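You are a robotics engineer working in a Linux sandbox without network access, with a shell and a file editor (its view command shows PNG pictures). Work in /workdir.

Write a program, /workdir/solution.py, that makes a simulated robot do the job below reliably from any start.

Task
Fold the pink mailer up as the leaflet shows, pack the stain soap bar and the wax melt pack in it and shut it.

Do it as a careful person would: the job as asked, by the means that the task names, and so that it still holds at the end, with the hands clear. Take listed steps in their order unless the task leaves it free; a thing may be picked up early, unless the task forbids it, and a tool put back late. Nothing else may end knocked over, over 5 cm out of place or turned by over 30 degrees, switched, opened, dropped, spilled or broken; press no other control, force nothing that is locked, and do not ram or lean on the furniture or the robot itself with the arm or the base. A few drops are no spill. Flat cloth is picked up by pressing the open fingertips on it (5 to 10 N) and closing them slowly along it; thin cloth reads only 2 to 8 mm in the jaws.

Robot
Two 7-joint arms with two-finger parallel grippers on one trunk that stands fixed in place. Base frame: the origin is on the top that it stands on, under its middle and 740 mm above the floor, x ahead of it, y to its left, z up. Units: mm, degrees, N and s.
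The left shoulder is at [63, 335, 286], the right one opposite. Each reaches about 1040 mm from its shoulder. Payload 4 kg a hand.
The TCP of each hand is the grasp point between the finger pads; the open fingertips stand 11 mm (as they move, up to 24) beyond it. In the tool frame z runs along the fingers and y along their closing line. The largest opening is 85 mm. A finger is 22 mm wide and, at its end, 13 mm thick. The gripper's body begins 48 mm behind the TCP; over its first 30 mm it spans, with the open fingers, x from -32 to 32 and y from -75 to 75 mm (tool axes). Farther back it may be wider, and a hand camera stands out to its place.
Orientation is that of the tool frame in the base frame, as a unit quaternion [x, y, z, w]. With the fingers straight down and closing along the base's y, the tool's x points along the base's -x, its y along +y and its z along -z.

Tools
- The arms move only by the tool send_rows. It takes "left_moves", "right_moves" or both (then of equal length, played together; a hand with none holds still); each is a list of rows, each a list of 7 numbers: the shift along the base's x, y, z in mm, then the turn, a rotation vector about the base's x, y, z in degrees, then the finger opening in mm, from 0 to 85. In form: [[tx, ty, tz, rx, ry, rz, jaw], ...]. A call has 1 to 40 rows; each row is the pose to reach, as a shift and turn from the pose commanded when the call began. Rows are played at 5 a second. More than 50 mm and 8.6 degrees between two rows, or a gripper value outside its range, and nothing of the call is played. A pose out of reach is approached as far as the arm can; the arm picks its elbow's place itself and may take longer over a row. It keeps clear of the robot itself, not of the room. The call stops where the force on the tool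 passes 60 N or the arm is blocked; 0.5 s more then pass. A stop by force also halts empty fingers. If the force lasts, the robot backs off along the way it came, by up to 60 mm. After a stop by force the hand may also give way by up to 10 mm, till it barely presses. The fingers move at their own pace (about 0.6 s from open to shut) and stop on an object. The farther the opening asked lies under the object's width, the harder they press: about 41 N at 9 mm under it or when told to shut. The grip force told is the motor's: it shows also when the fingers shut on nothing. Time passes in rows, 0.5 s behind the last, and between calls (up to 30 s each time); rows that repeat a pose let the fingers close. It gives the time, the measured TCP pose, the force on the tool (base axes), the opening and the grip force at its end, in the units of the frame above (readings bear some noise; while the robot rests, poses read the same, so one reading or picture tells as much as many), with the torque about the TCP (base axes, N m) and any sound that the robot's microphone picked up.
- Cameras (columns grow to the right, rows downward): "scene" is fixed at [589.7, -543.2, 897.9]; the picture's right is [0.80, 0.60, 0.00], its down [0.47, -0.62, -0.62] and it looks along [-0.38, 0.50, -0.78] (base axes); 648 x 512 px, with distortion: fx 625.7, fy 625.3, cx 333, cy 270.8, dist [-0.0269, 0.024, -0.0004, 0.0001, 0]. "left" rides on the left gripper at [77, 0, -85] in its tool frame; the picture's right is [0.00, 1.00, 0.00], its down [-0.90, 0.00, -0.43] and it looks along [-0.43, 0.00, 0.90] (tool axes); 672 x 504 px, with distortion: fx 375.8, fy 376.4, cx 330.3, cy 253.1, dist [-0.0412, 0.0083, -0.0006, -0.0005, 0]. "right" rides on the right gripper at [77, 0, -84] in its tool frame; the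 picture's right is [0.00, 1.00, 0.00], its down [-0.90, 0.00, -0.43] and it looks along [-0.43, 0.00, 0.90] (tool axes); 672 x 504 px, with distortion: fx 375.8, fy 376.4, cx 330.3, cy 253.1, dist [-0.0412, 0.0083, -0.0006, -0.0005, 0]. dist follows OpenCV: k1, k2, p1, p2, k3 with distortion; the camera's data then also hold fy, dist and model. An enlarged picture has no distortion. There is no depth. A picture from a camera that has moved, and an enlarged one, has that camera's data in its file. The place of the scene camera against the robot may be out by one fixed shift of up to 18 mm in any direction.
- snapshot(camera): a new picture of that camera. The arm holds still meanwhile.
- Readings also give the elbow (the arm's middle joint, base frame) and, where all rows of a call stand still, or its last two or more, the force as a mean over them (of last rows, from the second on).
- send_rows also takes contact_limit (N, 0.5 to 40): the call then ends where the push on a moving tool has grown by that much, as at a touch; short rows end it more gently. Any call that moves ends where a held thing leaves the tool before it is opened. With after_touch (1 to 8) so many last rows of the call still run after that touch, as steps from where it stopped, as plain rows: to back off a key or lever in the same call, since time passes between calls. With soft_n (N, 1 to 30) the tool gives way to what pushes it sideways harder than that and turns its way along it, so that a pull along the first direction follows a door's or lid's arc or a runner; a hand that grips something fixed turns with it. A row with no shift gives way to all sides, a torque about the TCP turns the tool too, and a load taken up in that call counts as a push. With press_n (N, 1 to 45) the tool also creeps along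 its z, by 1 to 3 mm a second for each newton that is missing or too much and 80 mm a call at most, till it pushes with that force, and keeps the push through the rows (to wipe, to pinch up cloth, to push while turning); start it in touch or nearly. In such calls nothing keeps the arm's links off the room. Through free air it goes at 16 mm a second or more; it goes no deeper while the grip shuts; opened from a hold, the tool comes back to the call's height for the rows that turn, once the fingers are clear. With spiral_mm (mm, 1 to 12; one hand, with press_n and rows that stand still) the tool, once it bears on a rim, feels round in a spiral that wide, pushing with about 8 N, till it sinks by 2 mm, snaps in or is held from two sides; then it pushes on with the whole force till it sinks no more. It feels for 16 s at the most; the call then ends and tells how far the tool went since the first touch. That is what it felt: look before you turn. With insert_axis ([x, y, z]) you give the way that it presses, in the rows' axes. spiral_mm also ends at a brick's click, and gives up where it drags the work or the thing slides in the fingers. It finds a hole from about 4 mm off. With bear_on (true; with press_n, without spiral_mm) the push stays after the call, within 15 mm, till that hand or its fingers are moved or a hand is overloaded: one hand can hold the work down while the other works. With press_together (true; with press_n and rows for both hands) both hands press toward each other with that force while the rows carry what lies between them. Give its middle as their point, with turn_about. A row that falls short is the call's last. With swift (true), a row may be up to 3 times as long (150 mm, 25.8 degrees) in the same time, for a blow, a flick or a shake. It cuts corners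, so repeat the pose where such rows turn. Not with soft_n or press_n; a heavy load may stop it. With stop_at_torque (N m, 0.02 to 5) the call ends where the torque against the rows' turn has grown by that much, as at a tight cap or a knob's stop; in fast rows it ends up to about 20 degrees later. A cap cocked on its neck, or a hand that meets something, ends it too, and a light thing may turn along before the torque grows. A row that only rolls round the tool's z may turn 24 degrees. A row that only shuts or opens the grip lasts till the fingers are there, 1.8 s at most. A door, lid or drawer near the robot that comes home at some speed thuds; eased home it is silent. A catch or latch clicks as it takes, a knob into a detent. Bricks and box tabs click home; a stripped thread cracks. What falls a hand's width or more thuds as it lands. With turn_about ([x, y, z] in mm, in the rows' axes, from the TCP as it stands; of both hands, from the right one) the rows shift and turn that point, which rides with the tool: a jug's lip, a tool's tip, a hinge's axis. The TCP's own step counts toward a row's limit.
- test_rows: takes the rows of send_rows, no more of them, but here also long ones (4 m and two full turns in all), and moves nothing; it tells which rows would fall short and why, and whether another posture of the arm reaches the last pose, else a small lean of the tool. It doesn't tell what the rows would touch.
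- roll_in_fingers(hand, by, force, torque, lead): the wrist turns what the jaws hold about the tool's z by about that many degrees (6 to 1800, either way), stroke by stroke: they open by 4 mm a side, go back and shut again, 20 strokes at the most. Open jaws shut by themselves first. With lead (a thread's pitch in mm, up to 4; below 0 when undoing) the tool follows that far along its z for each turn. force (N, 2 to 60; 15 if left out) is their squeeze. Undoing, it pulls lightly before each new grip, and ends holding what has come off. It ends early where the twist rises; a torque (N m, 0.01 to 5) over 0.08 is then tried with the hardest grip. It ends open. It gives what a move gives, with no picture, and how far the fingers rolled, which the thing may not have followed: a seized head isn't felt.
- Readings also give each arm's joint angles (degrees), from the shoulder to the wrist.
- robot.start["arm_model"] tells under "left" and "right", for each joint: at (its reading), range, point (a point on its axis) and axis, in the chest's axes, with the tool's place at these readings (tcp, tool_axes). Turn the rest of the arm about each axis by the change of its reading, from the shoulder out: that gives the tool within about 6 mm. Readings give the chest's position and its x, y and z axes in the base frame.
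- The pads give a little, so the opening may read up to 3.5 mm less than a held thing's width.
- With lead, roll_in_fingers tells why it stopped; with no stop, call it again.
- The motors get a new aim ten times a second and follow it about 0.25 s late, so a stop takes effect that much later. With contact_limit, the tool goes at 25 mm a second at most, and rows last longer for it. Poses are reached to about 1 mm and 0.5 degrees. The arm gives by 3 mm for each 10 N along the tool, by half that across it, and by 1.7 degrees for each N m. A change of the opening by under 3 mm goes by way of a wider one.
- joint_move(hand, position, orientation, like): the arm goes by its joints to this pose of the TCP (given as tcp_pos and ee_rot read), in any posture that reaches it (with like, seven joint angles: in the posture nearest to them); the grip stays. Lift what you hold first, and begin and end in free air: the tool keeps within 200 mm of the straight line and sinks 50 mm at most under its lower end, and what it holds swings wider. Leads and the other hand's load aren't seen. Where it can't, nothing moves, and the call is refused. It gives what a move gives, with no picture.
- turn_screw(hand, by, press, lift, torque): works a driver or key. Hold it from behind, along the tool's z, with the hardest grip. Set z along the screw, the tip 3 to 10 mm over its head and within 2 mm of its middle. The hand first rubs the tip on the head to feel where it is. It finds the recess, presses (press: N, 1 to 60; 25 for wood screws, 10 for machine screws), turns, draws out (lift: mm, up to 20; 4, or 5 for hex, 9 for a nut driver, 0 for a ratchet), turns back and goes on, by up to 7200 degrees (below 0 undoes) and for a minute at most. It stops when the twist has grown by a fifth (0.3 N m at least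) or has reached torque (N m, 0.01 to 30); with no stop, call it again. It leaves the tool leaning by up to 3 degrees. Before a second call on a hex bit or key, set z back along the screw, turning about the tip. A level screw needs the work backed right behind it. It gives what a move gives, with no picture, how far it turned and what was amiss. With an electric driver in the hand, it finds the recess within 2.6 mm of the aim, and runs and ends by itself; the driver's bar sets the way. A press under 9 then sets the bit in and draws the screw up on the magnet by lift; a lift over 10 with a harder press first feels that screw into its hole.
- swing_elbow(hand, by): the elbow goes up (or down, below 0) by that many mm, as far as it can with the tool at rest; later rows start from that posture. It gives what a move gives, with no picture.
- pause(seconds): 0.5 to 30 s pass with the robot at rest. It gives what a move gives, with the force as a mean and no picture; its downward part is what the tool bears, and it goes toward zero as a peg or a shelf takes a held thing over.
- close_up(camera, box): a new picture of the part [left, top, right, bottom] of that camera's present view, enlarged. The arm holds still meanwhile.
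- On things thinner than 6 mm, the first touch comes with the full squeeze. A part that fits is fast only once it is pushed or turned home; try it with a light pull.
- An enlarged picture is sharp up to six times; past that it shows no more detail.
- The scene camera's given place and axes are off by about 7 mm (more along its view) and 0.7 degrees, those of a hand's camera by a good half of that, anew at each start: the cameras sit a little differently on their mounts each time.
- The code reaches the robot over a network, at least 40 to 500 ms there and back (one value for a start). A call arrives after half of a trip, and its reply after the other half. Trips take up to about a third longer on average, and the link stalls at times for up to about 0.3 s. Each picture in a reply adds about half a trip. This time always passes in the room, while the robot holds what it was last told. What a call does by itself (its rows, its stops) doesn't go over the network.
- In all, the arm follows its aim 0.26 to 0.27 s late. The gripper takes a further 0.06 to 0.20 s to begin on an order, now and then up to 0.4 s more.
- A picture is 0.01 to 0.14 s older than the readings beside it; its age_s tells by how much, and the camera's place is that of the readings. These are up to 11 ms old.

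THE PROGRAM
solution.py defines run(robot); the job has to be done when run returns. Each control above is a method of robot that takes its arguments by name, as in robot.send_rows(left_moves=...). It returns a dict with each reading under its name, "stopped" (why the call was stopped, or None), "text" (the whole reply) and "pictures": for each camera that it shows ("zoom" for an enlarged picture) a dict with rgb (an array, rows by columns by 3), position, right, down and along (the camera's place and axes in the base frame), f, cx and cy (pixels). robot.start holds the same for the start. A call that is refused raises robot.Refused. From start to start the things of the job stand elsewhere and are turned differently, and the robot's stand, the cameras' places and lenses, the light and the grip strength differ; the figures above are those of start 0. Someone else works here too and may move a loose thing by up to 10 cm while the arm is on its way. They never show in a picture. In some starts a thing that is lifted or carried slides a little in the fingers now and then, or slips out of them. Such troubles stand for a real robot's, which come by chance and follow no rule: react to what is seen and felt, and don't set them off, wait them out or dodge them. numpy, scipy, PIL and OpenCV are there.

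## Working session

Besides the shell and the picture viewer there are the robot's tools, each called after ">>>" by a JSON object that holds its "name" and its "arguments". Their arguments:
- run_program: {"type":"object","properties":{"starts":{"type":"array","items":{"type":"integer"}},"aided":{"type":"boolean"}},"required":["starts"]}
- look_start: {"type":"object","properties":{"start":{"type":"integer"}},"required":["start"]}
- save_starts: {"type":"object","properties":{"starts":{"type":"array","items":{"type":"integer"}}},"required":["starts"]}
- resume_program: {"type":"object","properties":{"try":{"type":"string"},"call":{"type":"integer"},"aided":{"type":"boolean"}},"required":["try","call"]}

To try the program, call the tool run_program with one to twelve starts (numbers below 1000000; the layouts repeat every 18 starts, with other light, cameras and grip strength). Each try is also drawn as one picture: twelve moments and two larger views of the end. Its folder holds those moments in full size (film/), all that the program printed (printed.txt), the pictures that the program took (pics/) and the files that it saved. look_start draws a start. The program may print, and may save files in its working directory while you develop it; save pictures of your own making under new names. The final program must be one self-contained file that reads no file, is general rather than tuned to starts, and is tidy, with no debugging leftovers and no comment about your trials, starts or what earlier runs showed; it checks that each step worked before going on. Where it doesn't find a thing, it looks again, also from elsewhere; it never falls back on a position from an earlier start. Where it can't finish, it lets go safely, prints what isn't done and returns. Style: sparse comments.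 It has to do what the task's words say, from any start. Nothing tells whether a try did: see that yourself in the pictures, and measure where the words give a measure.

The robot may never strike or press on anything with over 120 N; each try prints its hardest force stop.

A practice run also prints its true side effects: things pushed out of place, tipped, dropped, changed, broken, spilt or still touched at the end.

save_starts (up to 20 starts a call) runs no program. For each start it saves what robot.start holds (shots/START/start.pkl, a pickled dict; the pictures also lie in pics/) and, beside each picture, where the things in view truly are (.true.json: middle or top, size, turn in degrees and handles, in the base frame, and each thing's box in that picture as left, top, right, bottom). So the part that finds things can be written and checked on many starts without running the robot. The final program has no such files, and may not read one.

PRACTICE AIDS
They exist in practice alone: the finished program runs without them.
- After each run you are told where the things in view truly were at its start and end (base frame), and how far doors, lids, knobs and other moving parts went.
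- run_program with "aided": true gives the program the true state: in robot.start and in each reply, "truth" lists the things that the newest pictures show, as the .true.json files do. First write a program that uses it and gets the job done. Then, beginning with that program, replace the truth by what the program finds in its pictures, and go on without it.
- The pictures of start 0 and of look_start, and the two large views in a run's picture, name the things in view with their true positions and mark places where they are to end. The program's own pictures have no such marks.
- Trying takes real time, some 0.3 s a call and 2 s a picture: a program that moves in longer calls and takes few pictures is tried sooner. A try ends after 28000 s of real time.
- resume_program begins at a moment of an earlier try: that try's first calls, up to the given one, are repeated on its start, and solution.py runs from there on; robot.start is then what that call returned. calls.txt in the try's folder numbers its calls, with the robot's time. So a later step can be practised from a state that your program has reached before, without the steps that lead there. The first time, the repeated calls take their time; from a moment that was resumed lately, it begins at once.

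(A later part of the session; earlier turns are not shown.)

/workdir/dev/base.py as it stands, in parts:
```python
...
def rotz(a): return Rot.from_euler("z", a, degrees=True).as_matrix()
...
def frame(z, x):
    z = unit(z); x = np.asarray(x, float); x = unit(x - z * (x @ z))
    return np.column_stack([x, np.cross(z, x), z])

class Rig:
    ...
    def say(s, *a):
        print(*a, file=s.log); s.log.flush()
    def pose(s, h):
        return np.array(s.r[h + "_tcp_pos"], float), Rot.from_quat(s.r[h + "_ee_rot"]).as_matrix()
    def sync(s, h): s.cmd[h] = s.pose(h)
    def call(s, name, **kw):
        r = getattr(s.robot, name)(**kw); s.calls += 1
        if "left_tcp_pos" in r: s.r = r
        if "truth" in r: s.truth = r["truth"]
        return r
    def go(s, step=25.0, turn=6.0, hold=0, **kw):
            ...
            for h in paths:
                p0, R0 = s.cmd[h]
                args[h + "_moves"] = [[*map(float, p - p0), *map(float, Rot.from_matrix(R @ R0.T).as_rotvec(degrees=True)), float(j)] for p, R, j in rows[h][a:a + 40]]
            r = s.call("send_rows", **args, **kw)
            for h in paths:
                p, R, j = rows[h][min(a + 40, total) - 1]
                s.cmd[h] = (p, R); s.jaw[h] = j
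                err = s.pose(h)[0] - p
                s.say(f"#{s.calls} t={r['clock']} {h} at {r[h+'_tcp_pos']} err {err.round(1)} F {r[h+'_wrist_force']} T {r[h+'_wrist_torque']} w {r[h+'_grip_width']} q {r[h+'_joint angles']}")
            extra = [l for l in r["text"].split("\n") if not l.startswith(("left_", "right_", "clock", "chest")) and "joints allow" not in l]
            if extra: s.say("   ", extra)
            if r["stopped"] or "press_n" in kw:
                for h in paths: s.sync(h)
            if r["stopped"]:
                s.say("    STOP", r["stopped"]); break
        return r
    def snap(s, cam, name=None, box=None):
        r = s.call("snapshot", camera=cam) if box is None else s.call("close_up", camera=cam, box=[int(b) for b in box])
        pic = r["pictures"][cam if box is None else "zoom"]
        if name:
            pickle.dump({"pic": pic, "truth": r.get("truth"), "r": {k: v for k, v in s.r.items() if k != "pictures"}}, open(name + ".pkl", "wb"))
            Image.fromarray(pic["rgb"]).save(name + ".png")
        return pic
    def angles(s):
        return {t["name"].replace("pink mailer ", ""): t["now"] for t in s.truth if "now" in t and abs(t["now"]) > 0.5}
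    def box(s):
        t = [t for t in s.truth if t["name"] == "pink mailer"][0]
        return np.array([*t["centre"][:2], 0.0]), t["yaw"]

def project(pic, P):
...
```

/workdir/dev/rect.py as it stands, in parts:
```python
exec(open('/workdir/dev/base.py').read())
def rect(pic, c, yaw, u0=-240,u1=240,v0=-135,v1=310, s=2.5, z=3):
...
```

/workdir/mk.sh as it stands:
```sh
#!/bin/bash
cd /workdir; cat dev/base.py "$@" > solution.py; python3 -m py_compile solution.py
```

View /workdir/pics/g.png

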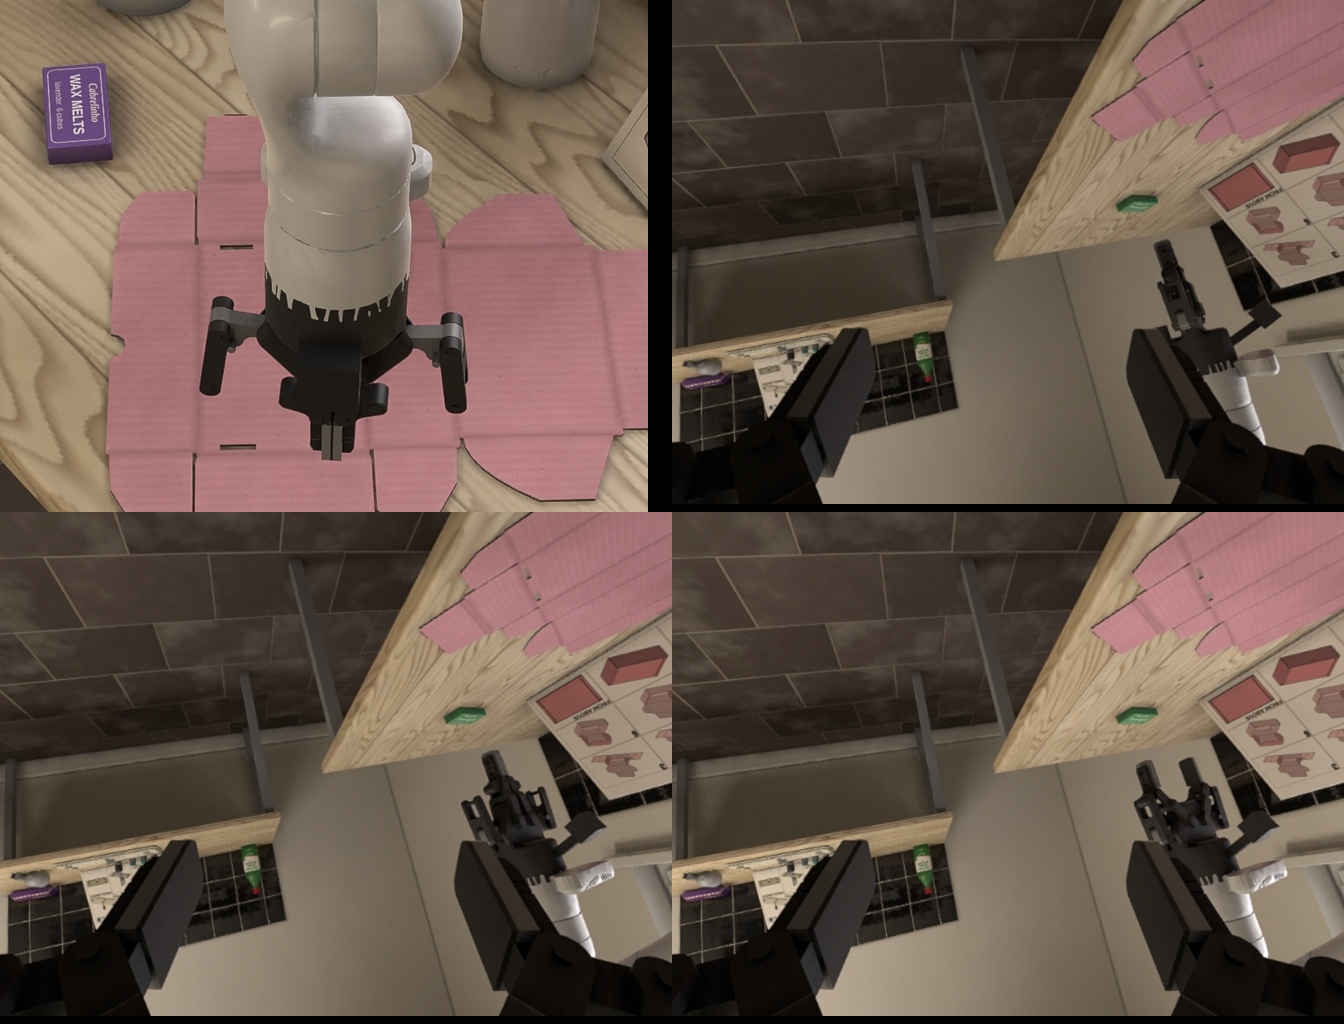

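View /workdir/pics/rect.png

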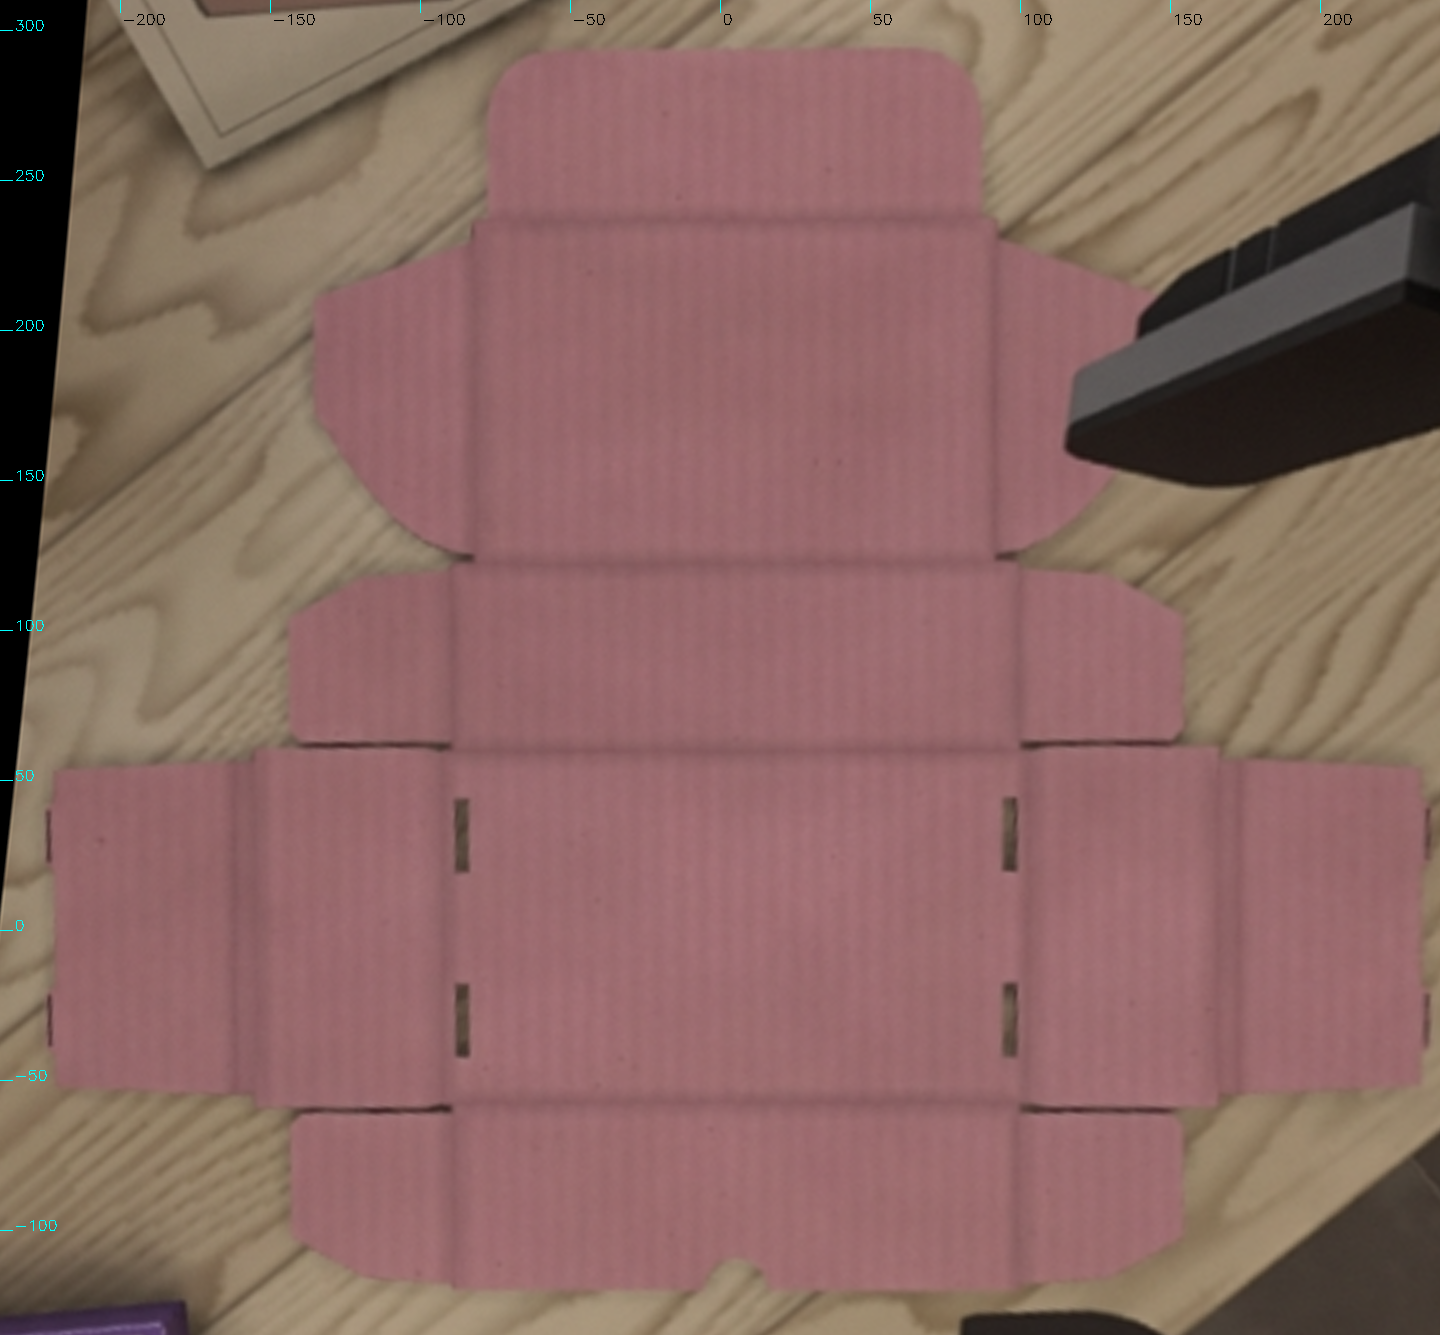

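```bash
cd /workdir; python3 - <<'EOF'
s=open('dev/base.py').read()
s=s.replace('''if r["stopped"] or "press_n" in kw:''','''if r["stopped"] or "press_n" in kw or "out of reach" in r["text"]:''')
s=s.replace('''    def snap(s,''','''    def jm(s, h, p, R, like=None):
        kw = {} if like is None else {"like": [float(a) for a in like]}
        r = s.call("joint_move", hand=h, position=[float(a) for a in p], orientation=[float(a) for a in Rot.from_matrix(R).as_quat()], **kw)
        s.cmd[h] = (np.array(p, float), R)
        s.say(f"#{s.calls} t={r['clock']} JM {h} at {r[h+'_tcp_pos']} err {(s.pose(h)[0]-p).round(1)} q {r[h+'_joint angles']}", r["stopped"])
        if r["stopped"]: s.sync(h)
        return r
    def snap(s,''')
open('dev/base.py','w').write(s)
EOF
cat > dev/e2.py <<'EOF'
def run(robot):
    g = Rig(robot)
    c, yaw = g.box(); yaw = 6.4
    B = rotz(yaw)
    TIP = 24
    def P(u,v,z,R,jaw=0):
        R = B @ R
        return (c + B @ np.array([u,v,z]) - R[:,2]*TIP, R, jaw)
    def look(name=None):
        q = project(robot.start["pictures"]["scene"], c)
        g.snap("scene", name, [q[0]-80,q[1]-100,q[0]+110,q[1]+70]); g.say("   ANG", g.angles(), g.box())
    RL = frame([0,-0.5,-1],[0,1,0])
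    RR = frame([0,0,-1],[0,-1,0])
    g.go(right=[([380,-80,250],g.cmd["right"][1],0)], left=[(*g.cmd["left"],0)], step=45)
    g.jm("right", *P(40,-135,100,RR)[:2])
    g.jm("left", *P(-40,45,120,RL)[:2])
    g.go(left=[P(-40,45,15,RL)], right=[P(40,-135,12,RR)])
    g.go(right=[P(40,-135,-8,RR)], contact_limit=4, step=1.5)
    g.say("touch", g.pose("right")[0])
    zt = g.pose("right")[0][2] - TIP
    g.go(left=[P(-40,45,-5,RL)], contact_limit=4, step=1.5)
    g.go(left=[g.cmd["left"]], hold=8, press_n=20, bear_on=True)
    g.go(right=[P(40,-135,zt+1.2,RR)])
    g.go(right=[P(40,-125,zt+1.2,RR)], contact_limit=4, step=0.7)
    p = B.T @ (g.pose("right")[0] - c); g.say("edge", p)
    look("a0")
    r0 = -59 - p[1] - 11
    def arc(a, dr=1.0):
        a = np.radians(a)
        return P(40, -59-11-(r0-dr)*np.cos(a), zt+1.2+(r0-dr)*np.sin(a), RR)
    g.go(right=[arc(a) for a in (0,3,6,9,12)])
    look("a1")
    g.go(right=[arc(a,3) for a in (16,20,25,30)])
    look("a2")
    g.go(right=[P(40,-105,25,RR)]); look("a3")
    g.go(right=[P(40,-135,25,RR)]); look("a4")
EOF
./mk.sh dev/e2.py
```

```text
(no output)
```

>>> {"name": "run_program", "arguments": {"starts": [14], "aided": true}}

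```text
start 14: the program ran to its end; ended at 41 s after 18 calls; force stops 0; side effects: gift box is still touched; picture: runs/006_start14/film.png
truly, at the start (base frame, mm): pink mailer middle [385.0, 150.0, 2.0], turned 6.0 degrees; stain soap bar middle [656.0, 527.0, 10.0], turned 117.0 degrees; pink mailer inside top [385.0, 154.0, 3.0], turned 6.0 degrees; wax melt pack middle [176.0, -29.0, 10.0], turned 12.0 degrees; pink mailer front wall middle [396.0, 61.0, 2.0], turned to 0.0 degrees (shut 90.0, open 0.0); pink mailer left front ear middle [275.0, 48.0, 2.0], turned to -0.0 degrees (shut 90.0, open 0.0); pink mailer right front ear middle [516.0, 75.0, 2.0], turned to -0.0 degrees (shut 90.0, open 0.0); pink mailer left outer wall middle [256.0, 136.0, 2.0], turned to -0.0 degrees (shut 90.0, open 0.0); leaflet middle [302.0, 579.0, 133.0], turned 34.0 degrees; pink mailer left wall top middle [222.0, 132.0, 2.0], turned to 0.0 degrees (shut 90.0, open 0.0); pink mailer right outer wall middle [515.0, 165.0, 2.0], turned to -0.0 degrees (shut 90.0, open 0.0); pink mailer left inner wall middle [188.0, 128.0, 2.0], turned to 0.0 degrees (shut 90.0, open 0.0); pink mailer back wall middle [375.0, 240.0, 2.0], turned to -0.0 degrees (shut 90.0, open 0.0); pink mailer right wall top middle [549.0, 169.0, 2.0], turned to 0.0 degrees (shut 90.0, open 0.0); pink mailer left back ear middle [255.0, 225.0, 2.0], turned to 0.0 degrees (shut 90.0, open 0.0); pink mailer right inner wall middle [583.0, 173.0, 2.0], turned to 0.0 degrees (shut 90.0, open 0.0)
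truly, at the end (base frame, mm): pink mailer middle [388.0, 155.0, 2.0], turned 10.0 degrees; stain soap bar middle [656.0, 527.0, 10.0], turned 117.0 degrees; pink mailer inside top [387.0, 159.0, 3.0], turned 10.0 degrees; wax melt pack middle [176.0, -29.0, 10.0], turned 12.0 degrees; pink mailer back wall middle [373.0, 244.0, 2.0], turned to 0.0 degrees (shut 90.0, open 0.0); pink mailer front wall middle [404.0, 66.0, 2.0], turned to -0.0 degrees (shut 90.0, open 0.0); pink mailer left back ear middle [254.0, 222.0, 2.0], turned to 0.1 degrees (shut 90.0, open 0.0); pink mailer left outer wall middle [260.0, 133.0, 2.0], turned to 0.4 degrees (shut 90.0, open 0.0); pink mailer right front ear middle [523.0, 87.0, 2.0], turned to 1.1 degrees (shut 90.0, open 0.0); pink mailer lid middle [358.0, 331.0, 2.0], turned to -0.0 degrees (shut 90.0, open 0.0); pink mailer left wall top middle [226.0, 127.0, 2.0], turned to -0.0 degrees (shut 90.0, open 0.0); pink mailer left lid wing middle [249.0, 313.0, 2.0], turned to 0.1 degrees (shut 90.0, open 0.0); pink mailer left front ear middle [284.0, 46.0, 2.0], turned to 1.4 degrees (shut 90.0, open 0.0); pink mailer right back ear middle [492.0, 263.0, 2.0], turned to 0.2 degrees (shut 90.0, open 0.0); pink mailer left inner wall middle [192.0, 121.0, 2.0], turned to -0.0 degrees (shut 90.0, open 0.0); pink mailer right outer wall middle [516.0, 177.0, 2.0], turned to 0.3 degrees (shut 90.0, open 0.0)
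truly, parts that move: pink mailer front wall turns from 90 (shut) to 0 (open) degrees: 0 at the start, 0 to 6.4 on the way, -0 at the end; pink mailer left front ear turns from 90 (shut) to 0 (open) degrees: -0 at the start, -0 to 1.4 on the way, 1.4 at the end; pink mailer right front ear turns from 90 (shut) to 0 (open) degrees: -0 at the start, -0 to 1.1 on the way, 1.1 at the end; pink mailer left outer wall turns from 90 (shut) to 0 (open) degrees: -0 at the start, -0 to 1.2 on the way, 0.4 at the end; pink mailer left wall top turns from 90 (shut) to 0 (open) degrees: 0 at the start, 0 to 0 on the way, -0 at the end; pink mailer right outer wall turns from 90 (shut) to 0 (open) degrees: -0 at the start, -0 to 0.8 on the way, 0.3 at the end; pink mailer left inner wall turns from 90 (shut) to 0 (open) degrees: 0 at the start, 0 to 0 on the way, -0 at the end; pink mailer back wall turns from 90 (shut) to 0 (open) degrees: -0 at the start, -0 to 7.1 on the way, 0 at the end
```

```bash
cd /workdir; cat > last.sh <<'EOF'
#!/bin/bash
ls -d /workdir/runs/* | sort | tail -${1:-1} | head -1
EOF
cat > dev/mont.py <<'EOF'
import sys,glob,os
from PIL import Image, ImageDraw
d=sys.argv[1]; cols=int(sys.argv[2]); w=int(sys.argv[3])
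fs=[]
for p in sys.argv[4:]: fs+=sorted(glob.glob(os.path.join(d,p+'.png')))
h=int(w*0.77)
W=Image.new('RGB',(w*cols,h*((len(fs)+cols-1)//cols)))
for i,f in enumerate(fs):
    im=Image.open(f).convert('RGB'); im.thumbnail((w,h),Image.LANCZOS); ImageDraw.Draw(im).text((4,4),os.path.basename(f),fill=(255,255,0)); W.paste(im,((i%cols)*w,(i//cols)*h))
W.save('/workdir/pics/m.png')
EOF
chmod +x last.sh; cat $(./last.sh)/log.txt; python3 dev/mont.py $(./last.sh) 3 480 'a*'
```

```text
#1 t=1.5 left at [457.0, 555.7, 329.0] err [-0.1 -0.2 -0.3] F [0.3, -0.1, 0.1] T [0.0, -0.01, 0.01] w 0.0 q [-6.0, 22.0, 36.2, 78.4, -12.9, 83.7, -138.4]
#1 t=1.5 right at [380.8, -81.4, 249.1] err [ 0.8 -1.4 -0.9] F [-0.1, -0.1, 0.2] T [0.02, 0.02, 0.03] w 0.0 q [37.3, 16.6, -0.4, 98.0, 0.2, 65.4, 142.2]
#2 t=14.7 JM right at [439.7, 20.4, 124.0] err [-0.1  0.1  0. ] q [65.7, 42.5, 39.5, 88.3, -29.8, 60.1, -101.8] None
#3 t=19.2 JM left at [338.7, 200.9, 141.7] err [-0.3 -0.   0.2] q [-28.7, 18.3, -32.7, 134.5, -33.7, 30.3, -69.3] None
#4 t=21.0 left at [337.5, 200.4, 36.3] err [-1.5 -0.5 -0.2] F [-1.0, 0.0, -1.0] T [0.0, -0.03, 0.01] w 0.0 q [-30.0, 43.5, -38.9, 140.0, -38.4, 1.1, -57.7]
#4 t=21.0 right at [440.5, 19.4, 35.4] err [ 0.7 -0.9 -0.6] F [-0.5, 0.7, -0.6] T [0.0, -0.02, 0.01] w 0.0 q [62.8, 50.0, 34.6, 92.1, -35.1, 49.3, -97.6]
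#5 t=23.8 right at [439.7, 20.0, 23.9] err [-0.1 -0.3  7.9] F [1.0, 1.0, 0.8] T [-0.04, 0.04, -0.03] w 0.0 q [62.5, 51.1, 33.8, 92.4, -35.9, 47.8, -97.2]
    ["stopped in row 11 (right hand): the force on the tool changed by as much as was asked; the commanded pose now lies on the row's line, as far along as the tool got"]
    STOP stopped in row 11 (right hand): the force on the tool changed by as much as was asked; the commanded pose now lies on the row's line, as far along as the tool got
touch [439.7  20.   23.9]
#6 t=26.2 left at [338.0, 201.0, 29.3] err [-1.   0.1 12.8] F [0.0, 0.7, 0.4] T [0.02, -0.03, -0.01] w 0.0 q [-30.2, 45.4, -39.3, 140.1, -38.1, -0.9, -57.3]
    ["stopped in row 8 (left hand): the force on the tool changed by as much as was asked; the commanded pose now lies on the row's line, as far along as the tool got"]
    STOP stopped in row 8 (left hand): the force on the tool changed by as much as was asked; the commanded pose now lies on the row's line, as far along as the tool got
#7 t=28.8 left at [338.0, 200.7, 28.8] err [ 0.  -0.3 -0.5] F [-2.4, 6.5, 18.5] T [0.15, 0.08, 0.0] w 0.0 q [-29.8, 45.4, -39.3, 140.2, -38.4, -1.5, -57.5]
#8 t=29.9 right at [439.8, 21.2, 25.7] err [0.  0.9 0.6] F [1.4, 0.0, 0.1] T [0.02, 0.04, -0.03] w 0.0 q [62.6, 51.0, 33.9, 92.3, -35.8, 48.0, -97.3]
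#9 t=32.4 right at [439.7, 22.8, 24.7] err [ 1.  -7.4 -0.4] F [0.5, -1.0, 0.0] T [-0.04, 0.02, 0.02] w 0.0 q [62.9, 51.3, 34.1, 91.7, -35.5, 48.4, -98.0]
    ["stopped in row 9 (right hand): the force on the tool changed by as much as was asked; the commanded pose now lies on the row's line, as far along as the tool got"]
    STOP stopped in row 9 (right hand): the force on the tool changed by as much as was asked; the commanded pose now lies on the row's line, as far along as the tool got
edge [  40.180257   -132.50462991   24.7       ]
   ANG {} (array([386., 150.,   0.]), 7.0)
#11 t=34.6 right at [438.9, 23.0, 37.9] err [-0.4 -2.1  0. ] F [0.7, -3.0, -0.6] T [-0.07, -0.03, 0.03] w 0.0 q [63.2, 49.9, 34.6, 91.7, -34.8, 49.7, -98.5]
   ANG {'back wall': 2.8, 'front wall': 3.0} (array([386., 150.,   0.]), 7.0)
#13 t=36.8 right at [439.8, 26.7, 54.9] err [ 1.5 -7.   0. ] F [1.6, -8.3, -1.5] T [-0.18, 0.0, 0.03] w 0.0 q [64.1, 48.9, 35.8, 90.1, -33.4, 52.5, -100.3]
   ANG {'back wall': 7.1, 'front wall': 6.4, 'left outer wall': 1.2, 'right outer wall': 0.8} (array([386., 151.,   0.]), 7.0)
#15 t=38.4 right at [433.2, 52.0, 50.3] err [-3.3  1.9  1.3] F [-2.1, 2.2, -0.3] T [-0.17, -0.12, 0.0] w 0.0 q [65.6, 50.2, 35.2, 88.0, -34.1, 52.8, -102.3]
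   ANG {'right front ear': 1.1, 'left front ear': 1.4} (array([388., 155.,   0.]), 10.0)
#17 t=40.2 right at [440.2, 19.8, 50.1] err [ 0.4 -0.5  1.1] F [-0.2, -0.2, 0.0] T [0.0, 0.0, 0.03] w 0.0 q [63.0, 48.3, 34.9, 92.2, -34.2, 50.2, -98.6]
   ANG {'right front ear': 1.1, 'left front ear': 1.4} (array([388., 155.,   0.]), 10.0)
```

```bash
cd /workdir; cat > dev/e3.py <<'EOF'
def run(robot):
    g = Rig(robot)
    c, yaw = g.box(); yaw = 6.4
    B = rotz(yaw)
    def P(u,v,z,R,jaw=0):
        R = B @ R
        return (c + B @ np.array([u,v,z]) - R[:,2]*(24 if jaw<40 else 11), R, jaw)
    def look(name=None):
        q = project(robot.start["pictures"]["scene"], c)
        g.snap("scene", name, [q[0]-80,q[1]-100,q[0]+110,q[1]+70]); g.say("   ANG", g.angles(), g.box())
    RL = frame([0,-0.45,-1],[0,1,0])
    RR = frame([0,0,-1],[0,-1,0])
    g.go(right=[([380,-80,250],g.cmd["right"][1],0)], step=45)
    g.jm("right", *P(0,-135,100,RR)[:2])
    g.jm("left", *P(0,20,120,RL,85)[:2])
    g.go(left=[P(0,20,12,RL,85)], right=[P(0,-135,8,RR)])
    g.go(left=[P(0,20,-5,RL,85)], contact_limit=4, step=2)
    g.go(left=[g.cmd["left"]], hold=8, press_n=30, bear_on=True)
    g.go(right=[P(20,-135,0.8,RR)], hold=1)
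    g.go(right=[P(20,-125,0.8,RR)], contact_limit=4, step=0.7)
    p = B.T @ (g.pose("right")[0] - c); g.say("edge", p)
    r0 = 62
    def arc(a, dr=1.0):
        a = np.radians(a)
        return P(20, -59-11.5-(r0-dr)*np.cos(a), min(0.8+(r0-dr)*np.sin(a),42), RR)
    for k,aa in enumerate([(0,3,6,9,12),(16,20,25,30),(35,40,45),(50,55,60)]):
        g.go(right=[arc(a) for a in aa], hold=3)
        look(f"a{k}")
    g.go(right=[P(20,-135,42,RR)], step=8); look("a4")
    g.go(right=[P(20,-135,10,RR)])
    g.go(right=[P(20,-105,20,RR),P(20,-85,35,RR),P(20,-72,42,RR)], step=8, hold=3); look("a5")
    g.go(right=[P(20,-135,42,RR)], step=8); look("a6")
    g.call("pause", seconds=10); look("a7")
    g.go(right=[P(20,-135,20,RR)])
    g.go(right=[P(20,-72,35,RR),P(20,-52,35,RR)], step=8, hold=3); look("a8")
    g.go(right=[P(20,-135,42,RR)], step=8); look("a9")
    g.go(right=[P(20,-135,20,RR)])
    g.go(right=[P(20,-72,25,RR),P(20,-48,20,RR)], step=8, hold=3); look("b0")
    g.go(right=[P(20,-135,42,RR)], step=8); look("b1")
    g.call("pause", seconds=10); look("b2")
EOF
sed -i 's/ F {r\[h+._wrist_force.\]}/ F {r.get(h+"_mean force", r[h+"_wrist_force"])}/' dev/base.py; python3 - <<'EOF'
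s=open('/workdir/dev/base.py').read()
s=s.replace('''{r.get(h+"_mean force", r[h+"_wrist_force"])}''','''{r.get(h+'_mean force', r[h+'_wrist_force'])}''').replace(" T {r[h+'_wrist_torque']}","")
s=s.replace('''if extra: s.say("   ", extra)''','''if extra: s.say("   ", [e[:150] for e in extra])''').replace('''s.say("    STOP", r["stopped"]); break''','break').replace(" q {r[h+'_joint angles']}\")\n            extra"," q {[round(a) for a in r[h+'_joint angles']]}\")\n            extra")
open('/workdir/dev/base.py','w').write(s)
EOF
./mk.sh dev/e3.py
```

```text
(no output)
```

>>> {"name": "run_program", "arguments": {"starts": [14], "aided": true}}

```text
start 14: the program ran to its end; ended at 91 s after 37 calls; force stops 0; side effects: gift box is still touched; picture: runs/007_start14/film.png
truly, at the start (base frame, mm): pink mailer middle [385.0, 150.0, 2.0], turned 6.0 degrees; stain soap bar middle [656.0, 527.0, 10.0], turned 117.0 degrees; pink mailer inside top [385.0, 154.0, 3.0], turned 6.0 degrees; wax melt pack middle [176.0, -29.0, 10.0], turned 12.0 degrees; pink mailer front wall middle [396.0, 61.0, 2.0], turned to 0.0 degrees (shut 90.0, open 0.0); pink mailer left front ear middle [275.0, 48.0, 2.0], turned to -0.0 degrees (shut 90.0, open 0.0); pink mailer right front ear middle [516.0, 75.0, 2.0], turned to -0.0 degrees (shut 90.0, open 0.0); pink mailer left outer wall middle [256.0, 136.0, 2.0], turned to -0.0 degrees (shut 90.0, open 0.0); leaflet middle [302.0, 579.0, 133.0], turned 34.0 degrees; pink mailer left wall top middle [222.0, 132.0, 2.0], turned to 0.0 degrees (shut 90.0, open 0.0); pink mailer right outer wall middle [515.0, 165.0, 2.0], turned to -0.0 degrees (shut 90.0, open 0.0); pink mailer left inner wall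 middle [188.0, 128.0, 2.0], turned to 0.0 degrees (shut 90.0, open 0.0); pink mailer back wall middle [375.0, 240.0, 2.0], turned to -0.0 degrees (shut 90.0, open 0.0); pink mailer right wall top middle [549.0, 169.0, 2.0], turned to 0.0 degrees (shut 90.0, open 0.0); pink mailer left back ear middle [255.0, 225.0, 2.0], turned to 0.0 degrees (shut 90.0, open 0.0); pink mailer right inner wall middle [583.0, 173.0, 2.0], turned to 0.0 degrees (shut 90.0, open 0.0)
truly, at the end (base frame, mm): pink mailer middle [386.0, 148.0, 2.0], turned 6.0 degrees; stain soap bar middle [656.0, 527.0, 10.0], turned 117.0 degrees; pink mailer inside top [386.0, 152.0, 3.0], turned 6.0 degrees; pink mailer back wall middle [376.0, 238.0, 2.0], turned to 0.0 degrees (shut 90.0, open 0.0); pink mailer front wall middle [397.0, 58.0, 2.0], turned to 0.2 degrees (shut 90.0, open 0.0); pink mailer right front ear middle [517.0, 73.0, 2.0], turned to -0.0 degrees (shut 90.0, open 0.0); pink mailer left outer wall middle [257.0, 133.0, 2.0], turned to 0.1 degrees (shut 90.0, open 0.0); pink mailer right outer wall middle [516.0, 162.0, 2.0], turned to 0.0 degrees (shut 90.0, open 0.0); pink mailer right back ear middle [497.0, 250.0, 2.0], turned to 0.0 degrees (shut 90.0, open 0.0); pink mailer lid middle [366.0, 326.0, 2.0], turned to -0.0 degrees (shut 90.0, open 0.0); pink mailer left front ear middle [276.0, 45.0, 2.0], turned to -0.0 degrees (shut 90.0, open 0.0); pink mailer left wall top middle [223.0, 129.0, 2.0], turned to -0.0 degrees (shut 90.0, open 0.0); pink mailer right wall top middle [550.0, 166.0, 2.0], turned to -0.0 degrees (shut 90.0, open 0.0); pink mailer left lid wing middle [256.0, 314.0, 2.0], turned to 0.0 degrees (shut 90.0, open 0.0); pink mailer right lid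 wing middle [476.0, 339.0, 2.0], turned to -0.0 degrees (shut 90.0, open 0.0); pink mailer left inner wall middle [189.0, 125.0, 2.0], turned to -0.0 degrees (shut 90.0, open 0.0)
truly, parts that move: pink mailer front wall turns from 90 (shut) to 0 (open) degrees: 0 at the start, 0 to 0.2 on the way, 0.2 at the end; pink mailer left front ear turns from 90 (shut) to 0 (open) degrees: -0 at the start, -0 to -0 on the way, -0 at the end; pink mailer right front ear turns from 90 (shut) to 0 (open) degrees: -0 at the start, -0 to -0 on the way, -0 at the end; pink mailer left outer wall turns from 90 (shut) to 0 (open) degrees: -0 at the start, -0 to 0.1 on the way, 0.1 at the end; pink mailer left wall top turns from 90 (shut) to 0 (open) degrees: 0 at the start, 0 to 0 on the way, -0 at the end; pink mailer right outer wall turns from 90 (shut) to 0 (open) degrees: -0 at the start, -0 to -0 on the way, 0 at the end; pink mailer left inner wall turns from 90 (shut) to 0 (open) degrees: 0 at the start, 0 to 0 on the way, -0 at the end; pink mailer back wall turns from 90 (shut) to 0 (open) degrees: -0 at the start, -0 to -0 on the way, 0 at the end
```

```bash
cd /workdir; cat $(./last.sh)/log.txt; python3 dev/mont.py $(./last.sh) 4 400 'a[1-9]' 'b*'
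```

```text
#1 t=1.5 right at [377.8, -80.8, 249.3] err [-2.2 -0.8 -0.7] F [0.4, -0.2, 0.0] w 0.2 q [38, 16, 0, 98, 0, 65, 142]
#2 t=14.4 JM right at [400.1, 16.2, 123.8] err [ 0.1  0.4 -0.2] q [76.7, 43.2, 52.3, 95.2, -38.2, 61.2, -95.8] None
#3 t=18.6 JM left at [381.8, 174.7, 130.0] err [-0.5  0.3 -0. ] q [-11.7, 21.9, -21.6, 127.9, -32.6, 29.2, -76.2] None
#4 t=20.4 left at [382.6, 173.7, 20.5] err [ 0.3 -0.7 -1.5] F [-0.3, 0.3, -0.2] w 85.2 q [-17, 44, -31, 132, -39, 4, -63]
#4 t=20.4 right at [399.7, 15.1, 32.0] err [-0.3 -0.7  0. ] F [0.2, 0.2, 1.2] w 0.2 q [73, 51, 45, 99, -46, 50, -91]
#5 t=22.1 left at [383.0, 174.8, 17.3] err [ 0.7  0.4 12.3] F [1.3, 0.3, -0.1] w 85.2 q [-17, 45, -31, 132, -39, 4, -63]
    ["stopped in row 4 (left hand): the force on the tool changed by as much as was asked; the commanded pose now lies on the row's line, as far along as th"]
#6 t=24.6 left at [383.4, 173.4, 16.3] err [ 0.4 -1.4 -1. ] F [-3.09, 9.17, 24.78] w 85.5 q [-16, 44, -30, 132, -39, 4, -63]
#7 t=25.8 right at [419.0, 18.0, 25.7] err [-0.9 -0.1  0.9] F [0.3, 0.9, 0.5] w 0.2 q [70, 53, 45, 96, -46, 51, -90]
#8 t=27.8 right at [418.9, 19.4, 25.7] err [ 0.1 -8.6  0.9] F [0.9, -1.0, 0.0] w 0.2 q [70, 53, 44, 96, -46, 51, -91]
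    ["stopped in row 7 (right hand): the force on the tool changed by as much as was asked; the commanded pose now lies on the row's line, as far along as t"]
edge [  19.13088991 -133.56488704   25.7       ]
#9 t=30.2 right at [419.3, 23.0, 37.0] err [-0.1  0.1 -0.5] F [-0.22, 0.2, -0.14] w 0.2 q [71, 52, 45, 95, -45, 53, -92]
   ANG {} (array([386., 149.,   0.]), 7.0)
#11 t=33.0 right at [419.3, 29.4, 54.7] err [ 0.7 -0.3 -0.6] F [-0.15, -0.07, 0.1] w 0.2 q [72, 51, 46, 94, -43, 55, -94]
   ANG {} (array([386., 149.,   0.]), 7.0)
#13 t=35.6 right at [417.3, 38.9, 65.4] err [-0.2 -0.4 -0.6] F [0.2, -0.13, 0.08] w 0.2 q [73, 50, 47, 92, -42, 57, -96]
   ANG {} (array([386., 149.,   0.]), 7.0)
#15 t=38.3 right at [416.4, 50.8, 65.2] err [ 0.3 -1.1 -0.8] F [0.03, 0.41, -0.05] w 0.2 q [73, 51, 47, 90, -42, 58, -97]
   ANG {} (array([386., 149.,   0.]), 7.0)
#17 t=40.7 right at [420.6, 16.7, 66.4] err [ 0.7 -1.4  0.4] F [-0.1, -0.8, -0.3] w 0.2 q [71, 49, 47, 95, -42, 55, -93]
   ANG {} (array([386., 149.,   0.]), 7.0)
#19 t=42.6 right at [421.0, 17.4, 34.0] err [ 1.1 -0.7  0. ] F [0.3, 0.0, 0.1] w 0.2 q [70, 52, 44, 96, -44, 52, -91]
#20 t=46.0 right at [413.3, 80.0, 66.2] err [ 0.4 -0.7  0.2] F [-0.19, 0.31, 0.05] w 0.2 q [75, 53, 47, 86, -42, 60, -101]
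   ANG {} (array([386., 149.,   0.]), 7.0)
#22 t=49.0 right at [420.4, 17.2, 66.4] err [ 0.5 -0.9  0.4] F [0.7, -0.4, -0.5] w 0.2 q [71, 49, 46, 95, -42, 55, -93]
   ANG {} (array([386., 149.,   0.]), 7.0)
   ANG {} (array([386., 148.,   0.]), 7.0)
#26 t=62.2 right at [420.4, 17.1, 44.1] err [ 0.5 -1.   0.1] F [-0.1, -0.4, 0.1] w 0.2 q [70, 51, 45, 96, -43, 53, -92]
#27 t=66.1 right at [411.9, 99.7, 58.6] err [ 1.2 -0.9 -0.4] F [-0.07, -0.12, 0.07] w 0.2 q [75, 55, 46, 82, -42, 61, -104]
   ANG {} (array([386., 148.,   0.]), 7.0)
#29 t=69.6 right at [420.6, 16.1, 65.1] err [ 0.7 -2.  -0.9] F [-0.1, 0.0, -0.1] w 0.2 q [71, 49, 47, 95, -42, 55, -93]
   ANG {} (array([386., 148.,   0.]), 6.0)
#31 t=71.2 right at [422.2, 17.0, 43.4] err [ 2.3 -1.1 -0.6] F [-0.1, -0.4, 0.3] w 0.2 q [70, 51, 45, 95, -44, 53, -92]
#32 t=75.0 right at [410.2, 103.1, 44.5] err [-0.  -1.4  0.5] F [0.27, 0.18, 0.08] w 0.2 q [75, 56, 46, 83, -44, 60, -103]
   ANG {} (array([386., 148.,   0.]), 6.0)
#34 t=78.8 right at [420.1, 18.0, 67.1] err [ 0.2 -0.1  1.1] F [-0.7, 0.5, 0.2] w 0.2 q [71, 49, 46, 95, -42, 55, -93]
   ANG {} (array([386., 148.,   0.]), 6.0)
   ANG {} (array([386., 148.,   0.]), 6.0)
```

View /workdir/pics/m.png

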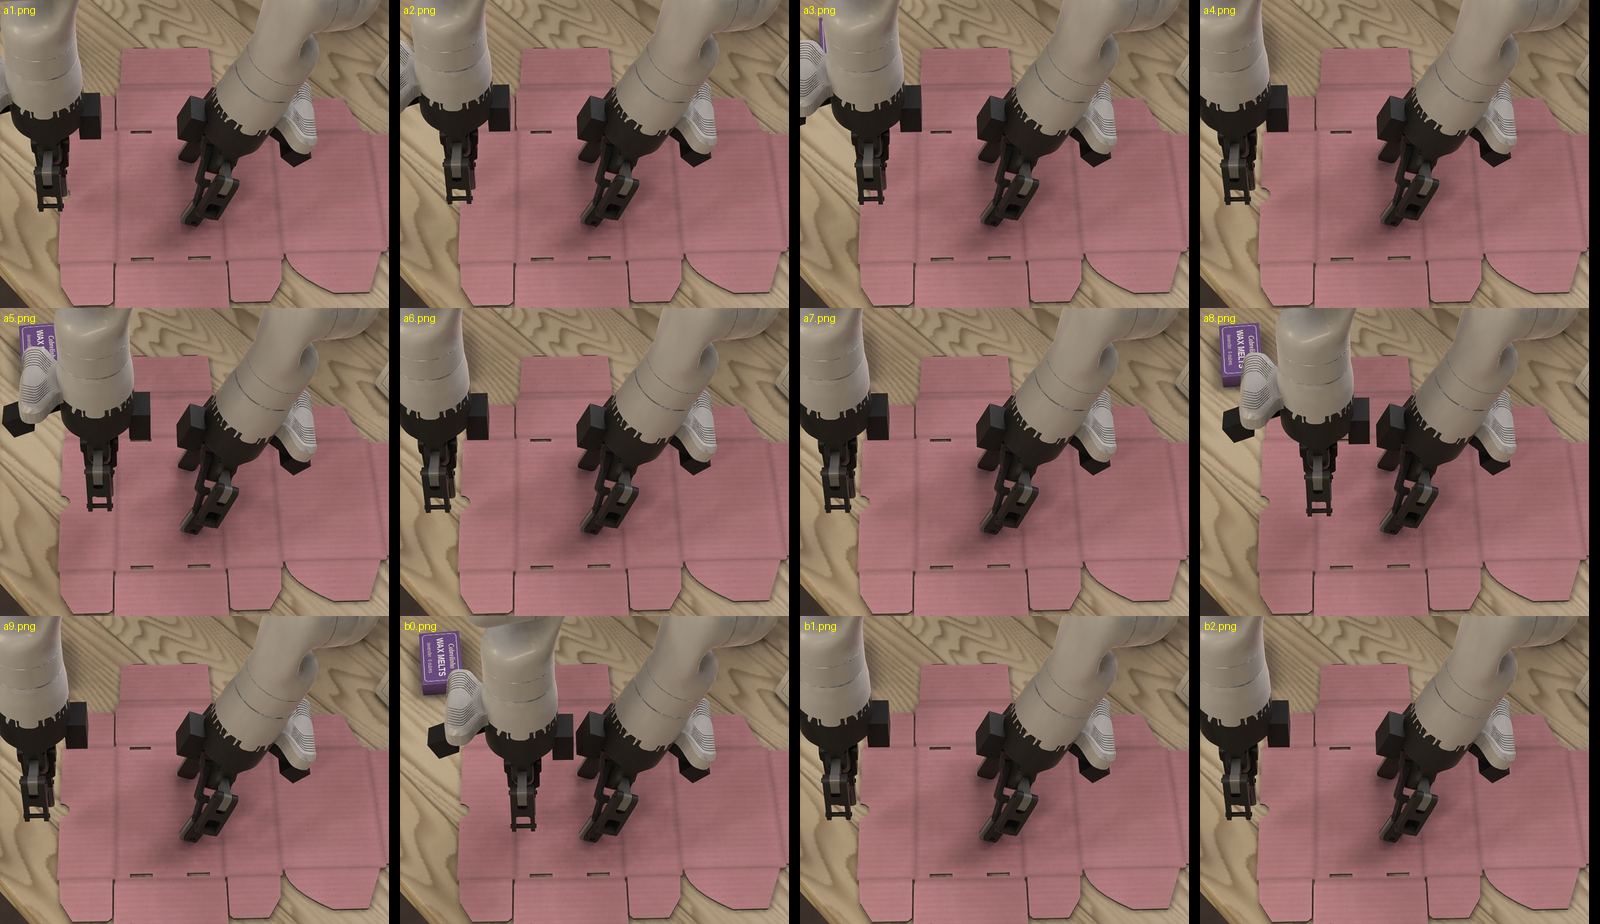

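```bash
cd /workdir; cat > dev/e4.py <<'EOF'
SCENE = dict(position=np.array([1273.3,248.5,1109.2]))
def run(robot):
    g = Rig(robot)
    c, yaw = np.array([385.6,149.3,0]), 6.4
    B = rotz(yaw)
    def P(u,v,z,R,jaw=0):
        R = B @ R
        return (c + B @ np.array([u,v,z]) - R[:,2]*(24 if jaw<40 else 11), R, jaw)
    def look(name=None):
        g.snap("scene", name, [240,180,430,350]); g.say("   ANG", g.angles(), g.box())
    RR = frame([0,0,-1],[0,-1,0])
    g.go(right=[P(20,-135,0.5,RR)], hold=1)
    for d in (0,3,6,9):
        g.go(right=[P(20,-131.5+d,0.5,RR)], hold=3)
    r0 = 62
    def arc(a, dr=8.0):
        a = np.radians(a)
        return P(20, -59-11-r0*np.cos(a)+dr, min(0.5+(r0)*np.sin(a),42), RR)
    for k,aa in enumerate([(0,3,6,9,12),(16,20,25,30),(35,40,45),(50,55,60)]):
        g.go(right=[arc(a) for a in aa], hold=3)
        look(f"a{k}")
    g.go(right=[P(20,-135,42,RR)], step=8); look("a4")
    g.go(right=[P(20,-135,10,RR)])
    g.go(right=[P(20,-105,20,RR),P(20,-85,35,RR),P(20,-70,42,RR)], step=8, hold=3); look("a5")
    g.go(right=[P(20,-135,42,RR)], step=8); look("a6")
    g.call("pause", seconds=10); look("a7")
    g.go(right=[P(20,-135,20,RR)])
    g.go(right=[P(20,-72,35,RR),P(20,-50,35,RR)], step=8, hold=3); look("a8")
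    g.go(right=[P(20,-135,42,RR)], step=8); look("a9")
    g.go(right=[P(20,-135,20,RR)])
    g.go(right=[P(20,-72,25,RR),P(20,-46,20,RR)], step=8, hold=3); look("b0")
    g.go(right=[P(20,-135,42,RR)], step=8); look("b1")
    g.call("pause", seconds=10); look("b2")
EOF
./mk.sh dev/e4.py
```

```text
(no output)
```

>>> {"name": "resume_program", "arguments": {"try": "007_start14", "call": 6, "aided": true}}

```text
start 14: the program ran to its end; ended at 96 s after 34 calls; force stops 0; side effects: gift box is still touched; picture: runs/008_start14/film.png
truly, at the start (base frame, mm): pink mailer middle [385.0, 150.0, 2.0], turned 6.0 degrees; stain soap bar middle [656.0, 527.0, 10.0], turned 117.0 degrees; pink mailer inside top [385.0, 154.0, 3.0], turned 6.0 degrees; wax melt pack middle [176.0, -29.0, 10.0], turned 12.0 degrees; pink mailer front wall middle [396.0, 61.0, 2.0], turned to 0.0 degrees (shut 90.0, open 0.0); pink mailer left front ear middle [275.0, 48.0, 2.0], turned to -0.0 degrees (shut 90.0, open 0.0); pink mailer right front ear middle [516.0, 75.0, 2.0], turned to -0.0 degrees (shut 90.0, open 0.0); pink mailer left outer wall middle [256.0, 136.0, 2.0], turned to -0.0 degrees (shut 90.0, open 0.0); leaflet middle [302.0, 579.0, 133.0], turned 34.0 degrees; pink mailer left wall top middle [222.0, 132.0, 2.0], turned to 0.0 degrees (shut 90.0, open 0.0); pink mailer right outer wall middle [515.0, 165.0, 2.0], turned to -0.0 degrees (shut 90.0, open 0.0); pink mailer left inner wall middle [188.0, 128.0, 2.0], turned to 0.0 degrees (shut 90.0, open 0.0); pink mailer back wall middle [375.0, 240.0, 2.0], turned to -0.0 degrees (shut 90.0, open 0.0); pink mailer right wall top middle [549.0, 169.0, 2.0], turned to 0.0 degrees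 (shut 90.0, open 0.0); pink mailer left back ear middle [255.0, 225.0, 2.0], turned to 0.0 degrees (shut 90.0, open 0.0); pink mailer right inner wall middle [583.0, 173.0, 2.0], turned to 0.0 degrees (shut 90.0, open 0.0)
truly, at the end (base frame, mm): pink mailer middle [386.0, 149.0, 2.0], turned 7.0 degrees; stain soap bar middle [656.0, 527.0, 10.0], turned 117.0 degrees; pink mailer inside top [386.0, 153.0, 3.0], turned 7.0 degrees; pink mailer back wall middle [376.0, 239.0, 2.0], turned to 0.0 degrees (shut 90.0, open 0.0); pink mailer front wall middle [394.0, 81.0, 31.0], turned to 73.3 degrees (shut 90.0, open 0.0); pink mailer right front ear middle [515.0, 95.0, 30.0], turned to -1.1 degrees (shut 90.0, open 0.0); pink mailer right outer wall middle [515.0, 164.0, 2.0], turned to 0.0 degrees (shut 90.0, open 0.0); pink mailer left outer wall middle [257.0, 134.0, 2.0], turned to 0.0 degrees (shut 90.0, open 0.0); pink mailer right back ear middle [496.0, 251.0, 2.0], turned to 0.0 degrees (shut 90.0, open 0.0); pink mailer left front ear middle [274.0, 67.0, 30.0], turned to -1.1 degrees (shut 90.0, open 0.0); pink mailer lid middle [366.0, 327.0, 2.0], turned to -0.0 degrees (shut 90.0, open 0.0); pink mailer right wall top middle [550.0, 168.0, 2.0], turned to -0.0 degrees (shut 90.0, open 0.0); pink mailer left wall top middle [223.0, 129.0, 2.0], turned to -0.0 degrees (shut 90.0, open 0.0); pink mailer right lid wing middle [475.0, 340.0, 2.0], turned to -0.0 degrees (shut 90.0, open 0.0); pink mailer left lid wing middle [256.0, 315.0, 2.0], turned to -0.0 degrees (shut 90.0, open 0.0); pink mailer right inner wall middle [584.0, 172.0, 2.0], turned to -0.0 degrees (shut 90.0, open 0.0)
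truly, parts that move: pink mailer front wall turns from 90 (shut) to 0 (open) degrees: 0 at the start, 0 to 135.9 on the way, 73.3 at the end; pink mailer left front ear turns from 90 (shut) to 0 (open) degrees: -0 at the start, -2.7 to -0 on the way, -1.1 at the end; pink mailer right front ear turns from 90 (shut) to 0 (open) degrees: -0 at the start, -2.7 to -0 on the way, -1.1 at the end; pink mailer left outer wall turns from 90 (shut) to 0 (open) degrees: -0 at the start, -0 to -0 on the way, 0 at the end; pink mailer left wall top turns from 90 (shut) to 0 (open) degrees: 0 at the start, 0 to 0 on the way, -0 at the end; pink mailer right outer wall turns from 90 (shut) to 0 (open) degrees: -0 at the start, -0 to -0 on the way, 0 at the end; pink mailer left inner wall turns from 90 (shut) to 0 (open) degrees: 0 at the start, 0 to 0 on the way, 0 at the end; pink mailer back wall turns from 90 (shut) to 0 (open) degrees: -0 at the start, -0 to -0 on the way, 0 at the end
```

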